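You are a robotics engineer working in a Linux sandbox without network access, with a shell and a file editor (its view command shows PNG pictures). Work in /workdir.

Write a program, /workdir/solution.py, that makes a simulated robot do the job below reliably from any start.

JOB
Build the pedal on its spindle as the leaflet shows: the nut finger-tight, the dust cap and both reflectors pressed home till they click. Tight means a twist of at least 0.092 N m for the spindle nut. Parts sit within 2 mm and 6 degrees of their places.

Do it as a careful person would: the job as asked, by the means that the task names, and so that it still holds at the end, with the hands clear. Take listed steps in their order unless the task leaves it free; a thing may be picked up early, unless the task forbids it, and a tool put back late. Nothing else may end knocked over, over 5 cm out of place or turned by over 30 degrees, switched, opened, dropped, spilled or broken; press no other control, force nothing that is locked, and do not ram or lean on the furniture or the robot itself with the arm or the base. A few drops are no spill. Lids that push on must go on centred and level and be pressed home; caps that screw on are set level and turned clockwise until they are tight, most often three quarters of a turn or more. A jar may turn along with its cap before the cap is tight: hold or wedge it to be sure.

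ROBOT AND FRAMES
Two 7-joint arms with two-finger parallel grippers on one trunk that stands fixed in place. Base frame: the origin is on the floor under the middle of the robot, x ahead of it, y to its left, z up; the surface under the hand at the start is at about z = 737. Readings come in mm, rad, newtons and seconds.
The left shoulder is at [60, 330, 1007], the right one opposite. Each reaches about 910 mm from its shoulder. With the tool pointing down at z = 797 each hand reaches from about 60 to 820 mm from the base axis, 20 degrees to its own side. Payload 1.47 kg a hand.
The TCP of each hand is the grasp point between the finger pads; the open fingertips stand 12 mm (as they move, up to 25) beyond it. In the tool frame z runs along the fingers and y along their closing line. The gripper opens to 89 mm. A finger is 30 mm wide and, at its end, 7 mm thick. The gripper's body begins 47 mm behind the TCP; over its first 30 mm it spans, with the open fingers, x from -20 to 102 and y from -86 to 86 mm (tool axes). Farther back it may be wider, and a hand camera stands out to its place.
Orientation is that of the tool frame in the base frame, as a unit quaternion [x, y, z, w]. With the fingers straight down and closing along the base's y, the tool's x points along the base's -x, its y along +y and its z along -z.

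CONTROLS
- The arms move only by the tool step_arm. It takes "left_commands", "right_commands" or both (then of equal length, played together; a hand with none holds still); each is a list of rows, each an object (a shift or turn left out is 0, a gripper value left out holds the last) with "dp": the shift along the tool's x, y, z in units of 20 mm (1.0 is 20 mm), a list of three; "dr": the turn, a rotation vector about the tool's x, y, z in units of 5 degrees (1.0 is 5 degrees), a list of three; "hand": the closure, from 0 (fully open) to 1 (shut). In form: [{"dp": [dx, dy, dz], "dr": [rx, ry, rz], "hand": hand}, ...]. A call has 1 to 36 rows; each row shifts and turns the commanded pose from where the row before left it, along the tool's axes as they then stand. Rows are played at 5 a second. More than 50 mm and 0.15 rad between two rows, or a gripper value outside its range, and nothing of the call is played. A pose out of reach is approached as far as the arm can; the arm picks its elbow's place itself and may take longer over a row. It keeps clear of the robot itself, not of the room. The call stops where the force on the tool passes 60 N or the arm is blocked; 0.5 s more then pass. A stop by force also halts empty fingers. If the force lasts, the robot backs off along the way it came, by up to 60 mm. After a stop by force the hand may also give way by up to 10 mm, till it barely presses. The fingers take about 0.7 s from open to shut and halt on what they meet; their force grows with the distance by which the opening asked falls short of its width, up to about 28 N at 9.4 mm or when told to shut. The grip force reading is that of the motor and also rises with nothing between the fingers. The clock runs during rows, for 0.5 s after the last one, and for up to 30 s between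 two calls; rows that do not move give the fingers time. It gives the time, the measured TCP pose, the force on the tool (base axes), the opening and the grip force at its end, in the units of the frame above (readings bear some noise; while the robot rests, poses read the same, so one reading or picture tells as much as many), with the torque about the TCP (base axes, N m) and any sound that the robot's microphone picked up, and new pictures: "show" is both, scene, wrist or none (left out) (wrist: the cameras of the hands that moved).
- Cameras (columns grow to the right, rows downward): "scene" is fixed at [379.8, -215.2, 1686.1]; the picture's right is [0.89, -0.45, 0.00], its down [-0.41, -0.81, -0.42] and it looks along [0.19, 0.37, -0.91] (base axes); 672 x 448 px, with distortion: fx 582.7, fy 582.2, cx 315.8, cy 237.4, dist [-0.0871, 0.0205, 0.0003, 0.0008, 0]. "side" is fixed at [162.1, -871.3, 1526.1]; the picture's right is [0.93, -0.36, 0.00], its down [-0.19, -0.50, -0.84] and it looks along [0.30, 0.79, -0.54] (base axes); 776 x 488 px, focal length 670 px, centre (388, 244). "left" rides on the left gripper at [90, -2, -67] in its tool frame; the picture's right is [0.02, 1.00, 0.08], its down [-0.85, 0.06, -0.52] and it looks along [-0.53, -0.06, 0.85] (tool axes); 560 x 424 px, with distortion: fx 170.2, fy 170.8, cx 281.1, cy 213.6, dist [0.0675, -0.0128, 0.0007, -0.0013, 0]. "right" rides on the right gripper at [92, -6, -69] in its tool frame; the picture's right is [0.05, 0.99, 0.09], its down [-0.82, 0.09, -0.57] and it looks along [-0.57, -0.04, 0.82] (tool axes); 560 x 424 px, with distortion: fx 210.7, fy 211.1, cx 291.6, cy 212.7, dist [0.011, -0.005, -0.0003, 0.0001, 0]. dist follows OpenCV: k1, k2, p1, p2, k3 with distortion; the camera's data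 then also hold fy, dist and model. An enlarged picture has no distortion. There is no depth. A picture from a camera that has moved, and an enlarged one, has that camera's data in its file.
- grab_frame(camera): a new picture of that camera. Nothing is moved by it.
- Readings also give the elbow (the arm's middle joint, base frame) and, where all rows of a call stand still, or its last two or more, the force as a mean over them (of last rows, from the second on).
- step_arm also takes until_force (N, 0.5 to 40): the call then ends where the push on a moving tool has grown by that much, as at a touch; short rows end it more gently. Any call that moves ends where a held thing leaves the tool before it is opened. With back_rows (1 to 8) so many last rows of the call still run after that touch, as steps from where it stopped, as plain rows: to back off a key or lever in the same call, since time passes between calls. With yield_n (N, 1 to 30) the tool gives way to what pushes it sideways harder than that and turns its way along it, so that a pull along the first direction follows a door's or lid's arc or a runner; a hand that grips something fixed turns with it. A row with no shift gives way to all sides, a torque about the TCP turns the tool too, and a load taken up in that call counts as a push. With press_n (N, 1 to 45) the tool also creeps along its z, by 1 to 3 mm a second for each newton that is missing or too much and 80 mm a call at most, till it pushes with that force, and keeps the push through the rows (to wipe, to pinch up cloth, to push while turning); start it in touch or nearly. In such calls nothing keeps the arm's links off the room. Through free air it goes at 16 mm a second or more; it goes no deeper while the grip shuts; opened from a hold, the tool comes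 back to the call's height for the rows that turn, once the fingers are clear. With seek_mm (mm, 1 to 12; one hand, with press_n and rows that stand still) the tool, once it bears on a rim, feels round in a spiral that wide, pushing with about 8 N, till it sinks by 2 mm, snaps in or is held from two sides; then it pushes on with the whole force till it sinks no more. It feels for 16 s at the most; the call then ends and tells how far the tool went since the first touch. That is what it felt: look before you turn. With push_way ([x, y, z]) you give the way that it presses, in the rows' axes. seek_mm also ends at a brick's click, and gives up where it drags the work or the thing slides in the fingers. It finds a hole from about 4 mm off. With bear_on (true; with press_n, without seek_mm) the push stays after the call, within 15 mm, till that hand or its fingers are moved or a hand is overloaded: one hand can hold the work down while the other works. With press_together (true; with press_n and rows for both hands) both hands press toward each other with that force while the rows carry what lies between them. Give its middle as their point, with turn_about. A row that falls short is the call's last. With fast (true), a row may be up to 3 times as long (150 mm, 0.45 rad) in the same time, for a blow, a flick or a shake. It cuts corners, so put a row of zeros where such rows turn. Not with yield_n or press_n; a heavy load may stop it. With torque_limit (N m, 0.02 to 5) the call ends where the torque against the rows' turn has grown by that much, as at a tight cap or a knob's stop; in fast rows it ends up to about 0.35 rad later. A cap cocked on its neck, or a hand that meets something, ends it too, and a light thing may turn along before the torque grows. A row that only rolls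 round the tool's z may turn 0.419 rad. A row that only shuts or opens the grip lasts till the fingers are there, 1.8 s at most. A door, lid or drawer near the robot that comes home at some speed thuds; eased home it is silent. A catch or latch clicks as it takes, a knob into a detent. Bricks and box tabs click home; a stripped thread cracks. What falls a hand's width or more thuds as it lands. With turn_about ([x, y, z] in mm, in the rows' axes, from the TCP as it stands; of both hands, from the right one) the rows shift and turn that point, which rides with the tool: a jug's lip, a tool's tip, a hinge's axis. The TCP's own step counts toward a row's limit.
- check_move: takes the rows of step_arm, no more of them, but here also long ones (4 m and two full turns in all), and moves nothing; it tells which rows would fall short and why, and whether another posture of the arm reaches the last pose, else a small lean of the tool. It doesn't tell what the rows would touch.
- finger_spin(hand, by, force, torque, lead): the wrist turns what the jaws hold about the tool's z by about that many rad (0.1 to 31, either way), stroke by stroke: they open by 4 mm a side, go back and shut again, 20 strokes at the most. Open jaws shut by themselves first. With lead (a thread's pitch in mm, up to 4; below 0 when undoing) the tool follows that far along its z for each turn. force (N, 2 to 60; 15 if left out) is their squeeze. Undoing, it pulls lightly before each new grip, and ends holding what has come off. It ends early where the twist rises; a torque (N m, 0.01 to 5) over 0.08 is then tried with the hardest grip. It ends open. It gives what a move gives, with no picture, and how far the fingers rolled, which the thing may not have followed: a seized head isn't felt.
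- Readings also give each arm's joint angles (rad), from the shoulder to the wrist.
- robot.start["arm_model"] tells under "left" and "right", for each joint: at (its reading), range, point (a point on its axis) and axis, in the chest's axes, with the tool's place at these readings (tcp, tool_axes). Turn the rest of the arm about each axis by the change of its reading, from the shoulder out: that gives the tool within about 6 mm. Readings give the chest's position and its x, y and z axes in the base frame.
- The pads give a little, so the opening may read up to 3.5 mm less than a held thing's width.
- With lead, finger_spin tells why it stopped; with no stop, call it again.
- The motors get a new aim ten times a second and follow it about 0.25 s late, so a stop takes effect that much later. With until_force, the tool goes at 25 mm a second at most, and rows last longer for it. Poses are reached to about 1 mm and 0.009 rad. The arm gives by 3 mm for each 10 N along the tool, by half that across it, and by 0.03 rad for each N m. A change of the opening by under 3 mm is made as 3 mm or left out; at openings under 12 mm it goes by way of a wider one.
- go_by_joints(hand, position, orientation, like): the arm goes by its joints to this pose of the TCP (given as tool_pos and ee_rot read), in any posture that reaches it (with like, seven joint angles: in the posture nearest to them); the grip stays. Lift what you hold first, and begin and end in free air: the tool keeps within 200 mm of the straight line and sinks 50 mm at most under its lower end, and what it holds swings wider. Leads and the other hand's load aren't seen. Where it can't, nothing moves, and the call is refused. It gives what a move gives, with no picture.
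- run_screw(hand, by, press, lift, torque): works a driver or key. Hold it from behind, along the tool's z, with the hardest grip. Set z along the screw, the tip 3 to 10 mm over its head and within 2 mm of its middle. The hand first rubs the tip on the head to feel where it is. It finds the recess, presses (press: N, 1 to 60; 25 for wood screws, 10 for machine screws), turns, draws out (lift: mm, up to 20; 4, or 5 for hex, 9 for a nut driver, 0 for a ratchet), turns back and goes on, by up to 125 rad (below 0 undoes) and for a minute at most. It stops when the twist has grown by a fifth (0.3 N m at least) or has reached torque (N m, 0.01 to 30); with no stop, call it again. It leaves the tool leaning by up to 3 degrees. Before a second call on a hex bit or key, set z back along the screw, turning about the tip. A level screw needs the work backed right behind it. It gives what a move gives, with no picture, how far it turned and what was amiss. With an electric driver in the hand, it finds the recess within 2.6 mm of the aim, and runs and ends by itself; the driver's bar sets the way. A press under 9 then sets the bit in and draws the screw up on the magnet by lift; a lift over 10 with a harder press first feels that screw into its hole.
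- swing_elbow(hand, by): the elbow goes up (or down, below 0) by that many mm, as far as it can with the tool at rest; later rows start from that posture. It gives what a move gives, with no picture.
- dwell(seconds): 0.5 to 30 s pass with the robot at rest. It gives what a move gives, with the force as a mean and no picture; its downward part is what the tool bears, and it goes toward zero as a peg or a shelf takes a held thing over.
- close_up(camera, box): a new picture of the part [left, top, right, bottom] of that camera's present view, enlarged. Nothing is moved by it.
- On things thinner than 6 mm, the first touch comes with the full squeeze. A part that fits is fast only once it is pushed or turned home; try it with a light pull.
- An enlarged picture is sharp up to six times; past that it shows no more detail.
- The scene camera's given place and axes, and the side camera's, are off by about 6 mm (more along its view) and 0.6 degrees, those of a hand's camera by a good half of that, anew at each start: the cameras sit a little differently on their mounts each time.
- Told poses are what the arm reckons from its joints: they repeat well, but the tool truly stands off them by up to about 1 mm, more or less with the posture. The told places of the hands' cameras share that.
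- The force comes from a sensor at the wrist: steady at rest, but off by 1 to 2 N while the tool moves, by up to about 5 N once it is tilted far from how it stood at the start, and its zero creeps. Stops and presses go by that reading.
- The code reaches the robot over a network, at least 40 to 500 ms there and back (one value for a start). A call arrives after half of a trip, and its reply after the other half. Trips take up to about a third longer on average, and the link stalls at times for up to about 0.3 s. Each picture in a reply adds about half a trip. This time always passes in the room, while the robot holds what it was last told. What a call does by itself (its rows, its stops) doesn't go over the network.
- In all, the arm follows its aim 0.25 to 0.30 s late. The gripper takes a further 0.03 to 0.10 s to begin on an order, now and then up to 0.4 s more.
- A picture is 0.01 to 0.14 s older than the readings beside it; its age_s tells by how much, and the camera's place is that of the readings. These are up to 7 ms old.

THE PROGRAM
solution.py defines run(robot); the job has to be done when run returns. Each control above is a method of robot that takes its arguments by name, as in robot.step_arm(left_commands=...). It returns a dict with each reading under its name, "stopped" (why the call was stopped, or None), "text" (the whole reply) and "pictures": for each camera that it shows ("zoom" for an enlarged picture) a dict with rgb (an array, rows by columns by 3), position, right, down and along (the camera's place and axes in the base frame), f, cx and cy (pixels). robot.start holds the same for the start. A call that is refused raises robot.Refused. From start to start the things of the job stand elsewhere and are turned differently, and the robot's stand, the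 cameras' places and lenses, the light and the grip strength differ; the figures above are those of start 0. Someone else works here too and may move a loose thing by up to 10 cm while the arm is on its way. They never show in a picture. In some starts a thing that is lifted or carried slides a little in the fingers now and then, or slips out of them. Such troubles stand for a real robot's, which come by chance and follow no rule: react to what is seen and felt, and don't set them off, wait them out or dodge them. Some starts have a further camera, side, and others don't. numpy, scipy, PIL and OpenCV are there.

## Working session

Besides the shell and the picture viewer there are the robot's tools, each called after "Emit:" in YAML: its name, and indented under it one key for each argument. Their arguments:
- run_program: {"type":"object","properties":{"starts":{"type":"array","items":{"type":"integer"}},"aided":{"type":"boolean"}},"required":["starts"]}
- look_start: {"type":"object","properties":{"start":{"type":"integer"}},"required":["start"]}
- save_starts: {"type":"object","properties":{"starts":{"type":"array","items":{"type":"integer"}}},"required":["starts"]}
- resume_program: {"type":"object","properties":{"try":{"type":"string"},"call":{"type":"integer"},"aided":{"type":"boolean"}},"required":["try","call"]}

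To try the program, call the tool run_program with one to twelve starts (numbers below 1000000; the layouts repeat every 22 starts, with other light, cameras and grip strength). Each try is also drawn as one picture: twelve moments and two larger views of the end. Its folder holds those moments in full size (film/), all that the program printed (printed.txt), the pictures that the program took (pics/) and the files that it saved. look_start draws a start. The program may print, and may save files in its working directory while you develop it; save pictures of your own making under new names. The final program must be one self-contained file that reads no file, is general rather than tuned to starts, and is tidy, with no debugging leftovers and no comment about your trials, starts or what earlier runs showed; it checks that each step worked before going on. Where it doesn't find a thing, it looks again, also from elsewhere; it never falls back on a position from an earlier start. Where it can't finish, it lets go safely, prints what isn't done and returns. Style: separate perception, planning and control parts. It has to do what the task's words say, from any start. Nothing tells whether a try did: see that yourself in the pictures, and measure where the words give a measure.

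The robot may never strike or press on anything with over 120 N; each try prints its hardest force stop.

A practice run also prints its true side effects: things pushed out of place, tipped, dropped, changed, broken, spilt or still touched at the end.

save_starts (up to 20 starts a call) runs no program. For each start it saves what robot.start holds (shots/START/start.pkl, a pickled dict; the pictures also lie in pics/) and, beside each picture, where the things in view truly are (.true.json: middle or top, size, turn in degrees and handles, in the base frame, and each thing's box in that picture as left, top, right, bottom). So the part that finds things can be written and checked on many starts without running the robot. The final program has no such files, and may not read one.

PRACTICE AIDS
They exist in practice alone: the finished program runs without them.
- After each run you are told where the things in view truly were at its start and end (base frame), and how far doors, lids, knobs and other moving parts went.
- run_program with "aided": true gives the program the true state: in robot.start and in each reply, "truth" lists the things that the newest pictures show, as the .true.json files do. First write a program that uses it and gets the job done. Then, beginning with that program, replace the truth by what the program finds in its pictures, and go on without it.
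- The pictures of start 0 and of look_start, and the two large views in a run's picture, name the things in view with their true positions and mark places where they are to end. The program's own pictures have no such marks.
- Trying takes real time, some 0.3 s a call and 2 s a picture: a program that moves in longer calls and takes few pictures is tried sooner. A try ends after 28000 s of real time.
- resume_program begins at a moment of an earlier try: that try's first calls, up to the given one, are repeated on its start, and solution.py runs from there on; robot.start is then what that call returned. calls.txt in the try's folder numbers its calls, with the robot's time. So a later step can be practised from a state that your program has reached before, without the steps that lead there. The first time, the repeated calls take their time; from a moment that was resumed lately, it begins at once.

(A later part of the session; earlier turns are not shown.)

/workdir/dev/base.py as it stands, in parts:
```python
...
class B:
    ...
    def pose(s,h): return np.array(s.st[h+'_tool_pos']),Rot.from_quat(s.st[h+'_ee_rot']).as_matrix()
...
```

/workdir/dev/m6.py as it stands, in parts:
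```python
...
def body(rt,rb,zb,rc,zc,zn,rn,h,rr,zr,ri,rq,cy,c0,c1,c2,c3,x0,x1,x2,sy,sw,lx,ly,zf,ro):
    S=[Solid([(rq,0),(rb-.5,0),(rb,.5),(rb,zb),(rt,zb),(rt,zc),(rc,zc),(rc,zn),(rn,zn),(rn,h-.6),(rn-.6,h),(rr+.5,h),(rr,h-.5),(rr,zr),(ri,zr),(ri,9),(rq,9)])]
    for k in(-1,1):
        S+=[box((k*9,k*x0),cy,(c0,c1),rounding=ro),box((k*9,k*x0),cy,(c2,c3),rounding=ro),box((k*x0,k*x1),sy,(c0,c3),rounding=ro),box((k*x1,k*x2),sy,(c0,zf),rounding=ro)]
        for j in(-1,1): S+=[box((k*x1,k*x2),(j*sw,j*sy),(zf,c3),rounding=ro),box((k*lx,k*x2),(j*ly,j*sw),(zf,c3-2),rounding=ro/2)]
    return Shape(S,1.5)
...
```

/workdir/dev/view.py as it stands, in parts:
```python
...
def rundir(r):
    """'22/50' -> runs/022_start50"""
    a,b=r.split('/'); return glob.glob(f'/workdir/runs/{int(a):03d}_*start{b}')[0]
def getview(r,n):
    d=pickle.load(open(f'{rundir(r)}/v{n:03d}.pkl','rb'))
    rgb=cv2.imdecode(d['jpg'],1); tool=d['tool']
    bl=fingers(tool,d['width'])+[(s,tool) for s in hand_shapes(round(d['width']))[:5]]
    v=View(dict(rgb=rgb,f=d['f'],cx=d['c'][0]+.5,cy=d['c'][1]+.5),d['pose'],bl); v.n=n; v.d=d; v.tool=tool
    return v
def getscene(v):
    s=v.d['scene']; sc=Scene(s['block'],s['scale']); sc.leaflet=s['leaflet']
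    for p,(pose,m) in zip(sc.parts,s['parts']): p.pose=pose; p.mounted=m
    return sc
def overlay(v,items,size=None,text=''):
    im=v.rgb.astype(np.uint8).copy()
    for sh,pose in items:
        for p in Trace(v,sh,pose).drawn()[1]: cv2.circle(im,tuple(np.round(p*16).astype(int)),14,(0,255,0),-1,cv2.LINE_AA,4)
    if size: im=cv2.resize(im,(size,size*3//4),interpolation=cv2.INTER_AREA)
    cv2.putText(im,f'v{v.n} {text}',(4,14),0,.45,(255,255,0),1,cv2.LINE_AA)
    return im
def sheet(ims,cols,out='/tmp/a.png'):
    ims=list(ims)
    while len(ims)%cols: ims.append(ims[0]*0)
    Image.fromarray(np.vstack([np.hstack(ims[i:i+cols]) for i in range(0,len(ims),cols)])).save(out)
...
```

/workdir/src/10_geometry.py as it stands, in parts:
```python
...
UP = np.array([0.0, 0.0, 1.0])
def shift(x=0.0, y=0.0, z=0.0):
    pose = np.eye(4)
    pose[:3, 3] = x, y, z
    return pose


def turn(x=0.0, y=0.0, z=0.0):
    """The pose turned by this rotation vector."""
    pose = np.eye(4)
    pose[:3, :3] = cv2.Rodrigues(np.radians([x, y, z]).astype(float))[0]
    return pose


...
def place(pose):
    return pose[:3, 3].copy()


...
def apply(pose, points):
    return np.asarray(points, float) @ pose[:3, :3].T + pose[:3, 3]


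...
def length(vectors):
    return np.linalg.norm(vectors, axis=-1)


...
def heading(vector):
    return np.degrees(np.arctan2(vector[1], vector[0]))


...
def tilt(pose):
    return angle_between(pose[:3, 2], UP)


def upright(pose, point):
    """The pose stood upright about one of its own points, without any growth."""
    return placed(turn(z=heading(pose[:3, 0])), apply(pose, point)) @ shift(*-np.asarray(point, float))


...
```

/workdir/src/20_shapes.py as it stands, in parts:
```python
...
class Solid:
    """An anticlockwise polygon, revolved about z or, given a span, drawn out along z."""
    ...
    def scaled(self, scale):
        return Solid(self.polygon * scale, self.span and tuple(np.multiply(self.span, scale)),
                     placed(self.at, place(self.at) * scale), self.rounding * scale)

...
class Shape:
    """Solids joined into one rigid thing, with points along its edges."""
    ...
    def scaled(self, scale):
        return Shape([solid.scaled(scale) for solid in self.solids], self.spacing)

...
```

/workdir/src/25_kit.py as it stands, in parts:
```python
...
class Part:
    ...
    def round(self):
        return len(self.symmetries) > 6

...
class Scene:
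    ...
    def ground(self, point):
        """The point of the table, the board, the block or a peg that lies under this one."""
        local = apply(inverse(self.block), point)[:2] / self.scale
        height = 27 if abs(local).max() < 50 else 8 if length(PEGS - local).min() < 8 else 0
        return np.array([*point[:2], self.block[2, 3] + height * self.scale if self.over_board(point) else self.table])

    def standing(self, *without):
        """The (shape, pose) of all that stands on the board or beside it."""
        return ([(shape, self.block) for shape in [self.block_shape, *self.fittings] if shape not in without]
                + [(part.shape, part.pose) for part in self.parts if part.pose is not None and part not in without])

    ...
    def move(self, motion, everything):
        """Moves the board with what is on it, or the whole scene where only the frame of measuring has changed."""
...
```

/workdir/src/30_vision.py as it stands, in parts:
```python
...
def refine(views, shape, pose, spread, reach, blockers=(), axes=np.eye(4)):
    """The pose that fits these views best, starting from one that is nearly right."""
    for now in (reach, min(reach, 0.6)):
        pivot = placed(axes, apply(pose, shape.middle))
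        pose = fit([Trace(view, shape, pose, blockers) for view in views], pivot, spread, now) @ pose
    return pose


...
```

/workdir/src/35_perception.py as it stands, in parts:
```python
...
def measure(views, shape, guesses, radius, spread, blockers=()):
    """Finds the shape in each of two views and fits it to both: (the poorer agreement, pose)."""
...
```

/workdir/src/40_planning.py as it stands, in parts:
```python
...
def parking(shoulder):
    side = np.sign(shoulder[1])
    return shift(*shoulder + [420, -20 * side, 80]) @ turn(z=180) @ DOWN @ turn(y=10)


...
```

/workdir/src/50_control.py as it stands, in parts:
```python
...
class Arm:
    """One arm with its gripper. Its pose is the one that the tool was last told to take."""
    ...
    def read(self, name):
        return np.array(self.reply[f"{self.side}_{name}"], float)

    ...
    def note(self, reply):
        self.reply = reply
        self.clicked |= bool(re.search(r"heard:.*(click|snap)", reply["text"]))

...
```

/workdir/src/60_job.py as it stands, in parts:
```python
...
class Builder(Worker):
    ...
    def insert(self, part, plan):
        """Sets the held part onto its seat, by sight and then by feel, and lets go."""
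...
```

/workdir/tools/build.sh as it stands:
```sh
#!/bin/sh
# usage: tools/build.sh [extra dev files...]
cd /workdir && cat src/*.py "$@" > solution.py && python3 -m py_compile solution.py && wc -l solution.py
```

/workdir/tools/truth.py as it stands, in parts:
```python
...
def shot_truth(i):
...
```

```bash
cd /workdir && cat > /tmp/t2.py <<'EOF'
exec(open('/workdir/dev/view.py').read().split("if __name__")[0])
sys.path.insert(0,'/workdir/tools'); from truth import shot_truth
for r in sys.argv[1:]:
    T=shot_truth(int(r.split('/')[1])); print(r,[(k,v[0]['size']) for k,v in T.items() if 'bo' in k or 'block' in k])
    for l in open(rundir(r)+'/log.txt'):
        if 'fixture' not in l: continue
        ns=list(map(int,re.findall(r' v(\d+):',l)))[:2]; vs=[getview(r,n) for n in ns]; sc=getscene(vs[0]); sh=sc.block_shape; tip=UP*133*sc.scale
        bl=sc.standing(sh)
        s,p=measure(vs,sh,[sc.block],14,[4,4,4,.6,.6,2],bl)
        g=refine(vs,sh,p,[4,4,4,.6,.6,2,.02],1.2,bl)
        tips=Shape([Solid([(0,124),(4,124),(4,131.94),(2.95,133),(0,133)]).scaled(sc.scale)],0.5)
        t=refine(vs,tips,upright(g,tip),[2,2,2,.01,.01,.01],1.0)
        o=''
        if sc.body.mounted:
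            b=sc.body; sb,pb=measure(vs,b.shape,[b.pose@turn(z=a) for a in (0,8,-8,90,80)],8,[2,2,4,1,1,5],sc.standing(b)); gb=refine(vs,b.shape,pb,[2,2,4,1,1,5,.02],1,sc.standing(b))
            o=f"body {apply(gb,UP*92.5*sc.scale)} s {length(gb[:3,0])*sc.scale:.4f} t{tilt(gb):.1f} {sb:.2f}"
        print(ns[0],vs[0].d['side'][0],f"f{heading(-vs[0].tool[:3,0]):4.0f} b{length(vs[0].eye-vs[1].eye):.0f}",apply(p,tip),'g',apply(g,tip)-apply(p,tip),f"s {length(g[:3,0])*sc.scale:.4f} t{tilt(g):.1f}",'tip',apply(t,tip)-apply(p,tip),o)
EOF
python3 /tmp/t2.py 25/63 25/45 | sed -E 's/\[ +/[/g; s/ +/ /g'
```

```text
25/63 [('pedal body', [86.0, 30.0, 76.0]), ('spindle block', [93.0, 93.0, 123.0])]
20 l f 144 b80 [637.88 16.41 872.93] g [0.06 0.02 -0.4 ] s 0.9250 t0.1 tip [0.06 0.02 -0.6 ] 
24 l f 144 b79 [637.72 16.48 872.49] g [0.02 -0.01 -0.05] s 0.9233 t0.0 tip [-0.03 0.06 0.08] 
26 r f-125 b56 [637.33 15.4 872.42] g [-0.02 -0.01 0.04] s 0.9152 t0.3 tip [0.03 0.04 -0.08] 
28 l f 115 b78 [637.91 16.95 873. ] g [0.01 -0.01 -0.06] s 0.9226 t0.1 tip [-0.02 -0.02 0.04] 
32 l f 144 b79 [638.21 16.28 872.39] g [-0.02 -0. 0.07] s 0.9262 t0.2 tip [-0.01 -0.01 -0.07] 
36 l f 144 b81 [637.85 16.81 873.06] g [0.03 -0.01 -0.07] s 0.9210 t0.1 tip [0.02 0.01 -0.04] 
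38 l f 114 b81 [637.77 16.74 873.11] g [-0.01 0.01 -0.1 ] s 0.9217 t0.1 tip [-0.01 0.02 0.02] 
42 r f-155 b81 [638.39 16.99 872.24] g [0. -0.05 0.12] s 0.9152 t0.2 tip [0.09 0.05 0.97] 
46 r f-156 b79 [638.44 17.2 874.55] g [-0.23 0.02 -0.32] s 0.9213 t0.3 tip [-0.18 -0.03 -0.52] body [638.52 17.52 874.46] s 0.9208 t0.3 0.70
48 r f 177 b79 [638.77 16.76 872.32] g [-0.09 0.06 -0.17] s 0.9184 t0.3 tip [0.27 -0.07 0.23] body [638.42 17.47 874.16] s 0.9233 t0.3 0.70
50 r f -96 b79 [638.58 17.72 874.03] g [-0.26 0.25 0.11] s 0.9235 t0.3 tip [-0.25 0.34 -0.13] body [638.68 18.1 874.34] s 0.9241 t0.1 0.71
54 l f 144 b78 [638.49 16.06 873.06] g [0.04 -0.01 0.06] s 0.9246 t0.7 tip [-0.02 -0. -0.04] body [638.84 16.22 873.37] s 0.9204 t0.2 0.69
63 l f-126 b55 [637.81 17.09 872.77] g [0.01 0.02 0.07] s 0.9131 t0.0 tip [-0.03 0.01 -0.13] body [637.92 17.33 872.83] s 0.9257 t0.2 0.74
72 l f 174 b79 [636.76 16.42 872.83] g [0.03 0.03 0.06] s 0.9249 t0.2 tip [0.06 -0.02 0.05] body [637.01 16.69 873.16] s 0.9251 t0.3 0.74
81 l f 10 b80 [634.39 18.3 873.04] g [0.02 0. -0.08] s 0.9248 t0.0 tip [-0.02 0. 0.01] body [634.65 18.58 873.18] s 0.9246 t0.3 0.74
90 l f 114 b81 [634.76 17.6 873.21] g [-0.2 0.15 -0.36] s 0.9181 t0.4 tip [-0.33 0.26 -0.71] body [634.61 18.21 872.64] s 0.9274 t0.2 0.68
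99 l f-155 b79 [633.76 19.6 873.08] g [-0.13 -0.05 -0.31] s 0.9247 t0.1 tip [-0.12 -0.03 -0.26] body [633.81 19.88 873.03] s 0.9230 t0.2 0.71
108 l f 84 b79 [629.59 16.83 872.24] g [0.03 0.02 -0.11] s 0.9130 t1.8 tip [0.28 0.35 -0.71] body [632.55 19.95 872.97] s 0.9272 t0.2 0.74
117 l f 54 b79 [632.26 19.67 873.06] g [0.09 0.09 -0.28] s 0.9240 t0.1 tip [0.08 0.04 -0.21] body [632.48 20.05 873.03] s 0.9247 t0.3 0.76
124 l f 144 b82 [633.41 18.88 873.19] g [-0.17 0.27 -0.29] s 0.9223 t0.1 tip [-0.2 0.31 -0.4 ] body [633.27 19.43 873.17] s 0.9216 t0.2 0.64
126 l f 174 b80 [634.13 19.13 873.05] g [-0.03 0.03 -0.11] s 0.9196 t0.2 tip [-0.57 0.08 -0.21] body [633.7 19.55 873.14] s 0.9235 t0.2 0.73
128 l f-156 b80 [633.92 19.56 873.89] g [0.06 0.07 0.23] s 0.9130 t0.4 tip [0.1 0.12 0.07] body [633.63 19.21 872.94] s 0.9239 t0.1 0.73
132 r f -66 b80 [632.93 20.82 871.68] g [0.22 -0.18 -0.4 ] s 0.9189 t0.5 tip [0.08 0. 0.01] body [632.84 20.84 874.15] s 0.9209 t0.3 0.66
141 r f 129 b81 [632.72 19.23 874.4 ] g [-0.09 0.19 -0.4 ] s 0.9229 t0.5 tip [-0.06 0.22 -0.38] body [632.64 19.4 873.85] s 0.9240 t0.5 0.70
145 r f-171 b79 [633.81 19.73 875.47] g [0.04 0.04 0.14] s 0.9133 t0.6 tip [-0.26 -0.29 -0.33] body [632.9 19.56 874.13] s 0.9232 t0.4 0.69
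147 r f-169 b79 [633.31 19.39 874.96] g [-0.05 0.04 -0.18] s 0.9212 t0.8 tip [0.03 0.06 0.02] body [632.72 19.39 874.3 ] s 0.9219 t0.4 0.73
149 r f-141 b81 [633.72 18.35 874.24] g [-0.04 -0.06 -0.22] s 0.9215 t0.4 tip [0.02 -0.04 -0.27] body [633.84 18.22 874.28] s 0.9198 t0.3 0.71
151 r f-128 b80 [633.71 18.76 874.68] g [0.46 0.17 0.69] s 0.9116 t0.3 tip [0.57 0.24 0.83] body [633.44 18.47 874.01] s 0.9240 t0.3 0.68
153 r f-127 b80 [633.09 17.62 874.97] g [0.14 0.08 0.11] s 0.9127 t0.8 tip [0.26 0.21 0.06] body [633.54 17.57 874. ] s 0.9237 t0.3 0.70
25/45 [('pedal body', [92.0, 32.0, 82.0]), ('spindle block', [100.0, 100.0, 133.0]), ('pedal board', [379.0, 259.0, 26.0])]
23 l f 156 b78 [651.56 25.12 886.73] g [0.04 -0.04 0.21] s 0.9759 t0.3 tip [-0.03 0.02 -0.26] 
27 l f 156 b80 [650. 23.48 886.79] g [-0.01 0.01 0.03] s 0.9868 t0.1 tip [-0.03 0.03 0.13] 
29 l f 126 b80 [650.78 23.08 885.44] g [-0.06 0.17 0.71] s 0.9964 t0.3 tip [-0.05 0.21 0.99] 
31 r f-114 b81 [651.12 24.75 888.03] g [0.01 0.03 -0.14] s 0.9916 t0.1 tip [-0. -0.01 0.08] 
37 r f-159 b80 [651.32 24.63 888.01] g [0.01 0.02 0.3 ] s 0.9780 t0.1 tip [-0.08 -0.08 -0.62] 
41 r f-144 b79 [651.05 24.7 888.17] g [0.03 0.01 -0.1 ] s 0.9898 t0.0 tip [0.03 0.04 -0.12] 
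43 l f 141 b80 [649.8 24.11 886.53] g [0.03 -0.02 -0.07] s 0.9888 t0.3 tip [0. -0.03 -0.26] 
```

```bash
cd /workdir && cat > /tmp/t3.py <<'EOF'
exec(open('/workdir/dev/view.py').read().split("if __name__")[0])
r='25/63'; ims=[]; out=[]
for l in open(rundir(r)+'/log.txt'):
    if 'fixture' not in l: continue
    ns=list(map(int,re.findall(r' v(\d+):',l)))[:2]; vs=[getview(r,n) for n in ns]; vs[0].d['scene']['scale']=.9238; sc=getscene(vs[0]); sh=sc.block_shape; tip=UP*133*sc.scale
    bl=sc.standing(sh)
    s,p=measure(vs,sh,[sc.block],14,[4,4,4,.3,.3,2],bl)
    out.append(f"{ns[0]}{vs[0].d['side'][0]} {apply(p,tip)[2]:.1f} {s:.2f}")
    if ns[0] in (48,132,145):
        for v in vs: ims.append(overlay(v,[(sh,p)]))
print(' | '.join(out)); sheet(ims[::2]+ims[1::2],3)
EOF
python3 /tmp/t3.py
```

```text
20l 872.6 0.78 | 24l 872.4 0.75 | 26r 872.6 0.76 | 28l 872.9 0.75 | 32l 872.6 0.78 | 36l 872.9 0.69 | 38l 873.0 0.77 | 42r 873.9 0.65 | 46r 874.1 0.57 | 48r 874.1 0.75 | 50r 874.2 0.77 | 54l 873.1 0.57 | 63l 872.6 0.78 | 72l 872.9 0.82 | 81l 873.0 0.74 | 90l 872.6 0.81 | 99l 872.8 0.72 | 108l 872.7 0.78 | 117l 872.8 0.78 | 124l 872.8 0.78 | 126l 872.3 0.79 | 128l 872.9 0.66 | 132r 873.9 0.68 | 141r 873.8 0.51 | 145r 873.8 0.71 | 147r 874.2 0.61 | 149r 873.9 0.69 | 151r 875.7 0.55 | 153r 873.9 0.70
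```

View /tmp/a.png

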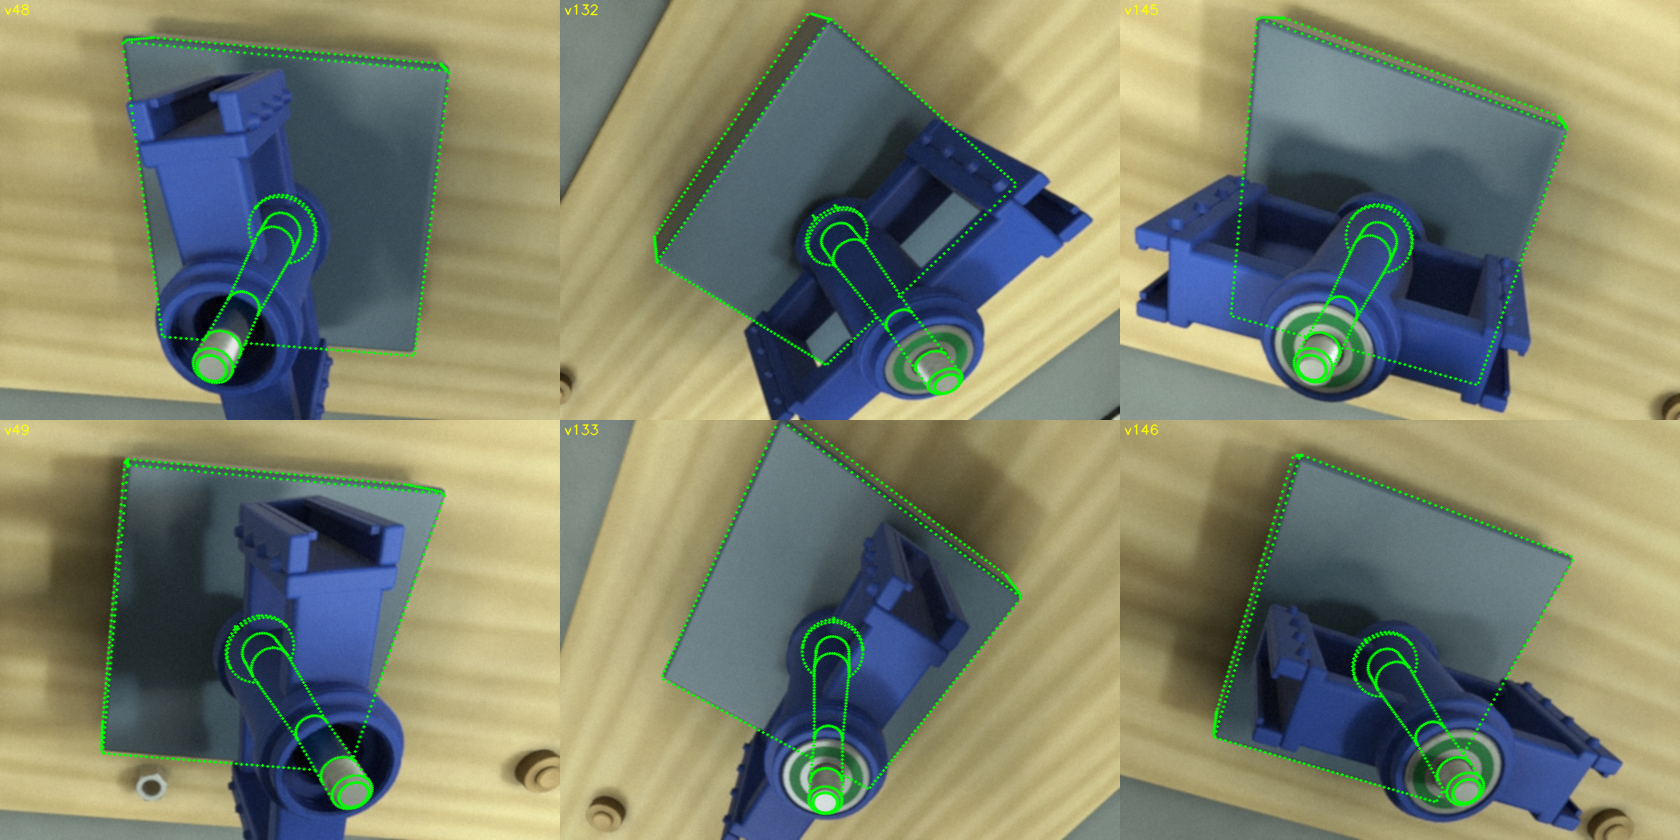

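```bash
cd /workdir
grep -n -E " 17[0-9]\.[0-9] s" runs/025_start45/calls.txt | head -3; grep -c . runs/025_start45/calls.txt; grep -n check_move runs/025_start45/calls.txt | head -3
cat > dev/t_flip.py <<'EOF'

def run(robot):
    arm=Arm(robot,'left')
    def show(n): print(n,place(arm.measured).round(),arm.read('joint angles').round(2),arm.read('elbow'),arm.reply['time_s'],[l[:160] for l in arm.reply['text'].split('\n') if not l.startswith(('left_','right_','chest','time'))])
    show('start')
    arm.move(shift(z=1040-arm.pose[2,3])@arm.pose,30); show('up')
    P=parking(arm.shoulder)
    try:
        arm.note(robot.go_by_joints(hand='left',position=place(P).tolist(),orientation=Rotation.from_matrix(P[:3,:3]).as_quat().tolist(),like=[0,-.3,0,1.5,0,1.5,0])); show('joints')
    except robot.Refused as e: print('refused',e)
EOF
tools/build.sh dev/t_flip.py
```

```text
134:134 171.6 s step_arm
135:135 174.3 s step_arm
136:136 176.6 s step_arm
327
40:40 48.6 s check_move
154:154 202.2 s check_move
155:155 202.4 s check_move
1887 solution.py
```

Emit:
resume_program:
  try: "025_start45"
  call: 136
  aided: true

```text
start 45: the program ran to its end; ended at 182 s after 2 calls; force stops 0; side effects: none; picture: runs/027_start45/film.png
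truly, at the start (base frame, mm): pedal seal middle [574.0, -111.0, 765.0], turned 91.0 degrees; red sealed bearing middle [621.0, 176.0, 766.0], turned 74.0 degrees; pedal body middle [524.0, 180.0, 784.0], turned 14.0 degrees; green sealed bearing middle [689.0, 165.0, 767.0], turned -83.0 degrees; spindle nut middle [784.0, -33.0, 760.0], turned -89.0 degrees; dust cap middle [508.0, -80.0, 754.0], turned -70.0 degrees; pedal reflector middle [736.0, -107.0, 781.0], turned 90.0 degrees; pedal reflector middle [741.0, -152.0, 781.0], turned 83.0 degrees; spindle block middle [651.0, 25.0, 822.0], turned -99.0 degrees; pedal board middle [681.0, 20.0, 756.0], turned -99.0 degrees
truly, at the end (base frame, mm): pedal seal middle [651.0, 25.0, 797.0], turned 158.0 degrees; red sealed bearing middle [620.0, 177.0, 766.0], turned 74.0 degrees; pedal body middle [524.0, 180.0, 784.0], turned 14.0 degrees; green sealed bearing middle [689.0, 165.0, 767.0], turned -83.0 degrees; spindle nut middle [784.0, -33.0, 760.0], turned -89.0 degrees; dust cap middle [508.0, -80.0, 754.0], turned -70.0 degrees; pedal reflector middle [736.0, -107.0, 781.0], turned 90.0 degrees; pedal reflector middle [741.0, -152.0, 781.0], turned 83.0 degrees
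start [ 479.  310. 1088.] [ 0.84  0.29 -1.04  1.46 -2.86 -1.36  2.95] [ 165.9  279.  1279.9] 176.6 ["left joints allow a turn about the tool's z of: [6.109, -0.524]"]
up [ 479.  310. 1040.] [ 0.97  0.31 -1.18  1.62 -2.8  -1.23  2.89] [ 162.1  268.  1279.9] 177.7 ["left joints allow a turn about the tool's z of: [6.109, -0.698]"]
joints [ 480.  310. 1087.] [ 0.02 -0.34  0.03  2.09 -0.    1.22  0.05] [  12.   329.1 1301. ] 182.4 []
```

```bash
cd /workdir && cat > /tmp/t4.py <<'EOF'
exec(open('/workdir/dev/view.py').read().split("if __name__")[0])
SH={'left':np.array([60,330,1007.]),'right':np.array([60,-330,1007.])}
sc=getscene(getview('25/52',31))
for p in sc.parts: print(p.name,P(p.pose),round(p.pose[2,3]-sc.ground(p.middle)[2],1))
EOF
python3 /tmp/t4.py; grep "recognise nut" runs/025_start63/log.txt | tail -3 | cut -c1-200; grep -E "recognise red" runs/025_start52/log.txt | cut -c1-200
```

```text
seal [620.04 -89.54 796.62] yaw 4.2 tilt 10.3 23.1
red bearing [553.28  52.89 741.88] yaw 5.1 tilt 0.0 -12.9
body [746.5  -17.33 746.36] yaw 32.7 tilt 0.0 -0.5
green bearing [623.96  56.07 748.34] yaw 5.6 tilt 0.0 -6.4
nut [ 487.27 -139.72  733.47] yaw 25.8 tilt 0.0 -1.5
dust cap [523.81 -29.43 743.76] yaw 4.9 tilt 0.0 -3.1
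first reflector [ 752.92 -160.58  743.14] yaw 110.8 tilt 0.0 -3.7
second reflector [ 722.79 -210.67  747.1 ] yaw 110.3 tilt 0.0 0.3
[2240/76/2062] recognise nut [ 736.4  -132.38  757.11] -> 0.38 [ 729.29 -132.65  760.44] yaw 163.9 tilt 90.0 v161:0.36 v161:0.38 [([813.0, -1.0, 742.0], -10.0, 0)]
[2241/76/2062] recognise nut [741.2  -88.38 757.11] -> 0.47 [735.32 -84.63 758.46] yaw -5.2 tilt 90.0 v162:0.40 v162:0.47 [([813.0, -1.0, 742.0], -10.0, 0)]
[2242/77/2062] recognise nut [ 767.6  -115.58  757.11] -> 0.51 [ 763.27 -113.76  750.72] yaw 4.1 tilt 90.0 v163:0.53 v163:0.51 [([813.0, -1.0, 742.0], -10.0, 0)]
[32/10/33] recognise red bearing [553.6   58.26 749.54] -> 0.98 [554.17  53.82 741.44] yaw 4.9 tilt 0.0 v14:0.98 v14:0.98 [([555.0, 50.0, 757.0], -77.0, 0)]
```

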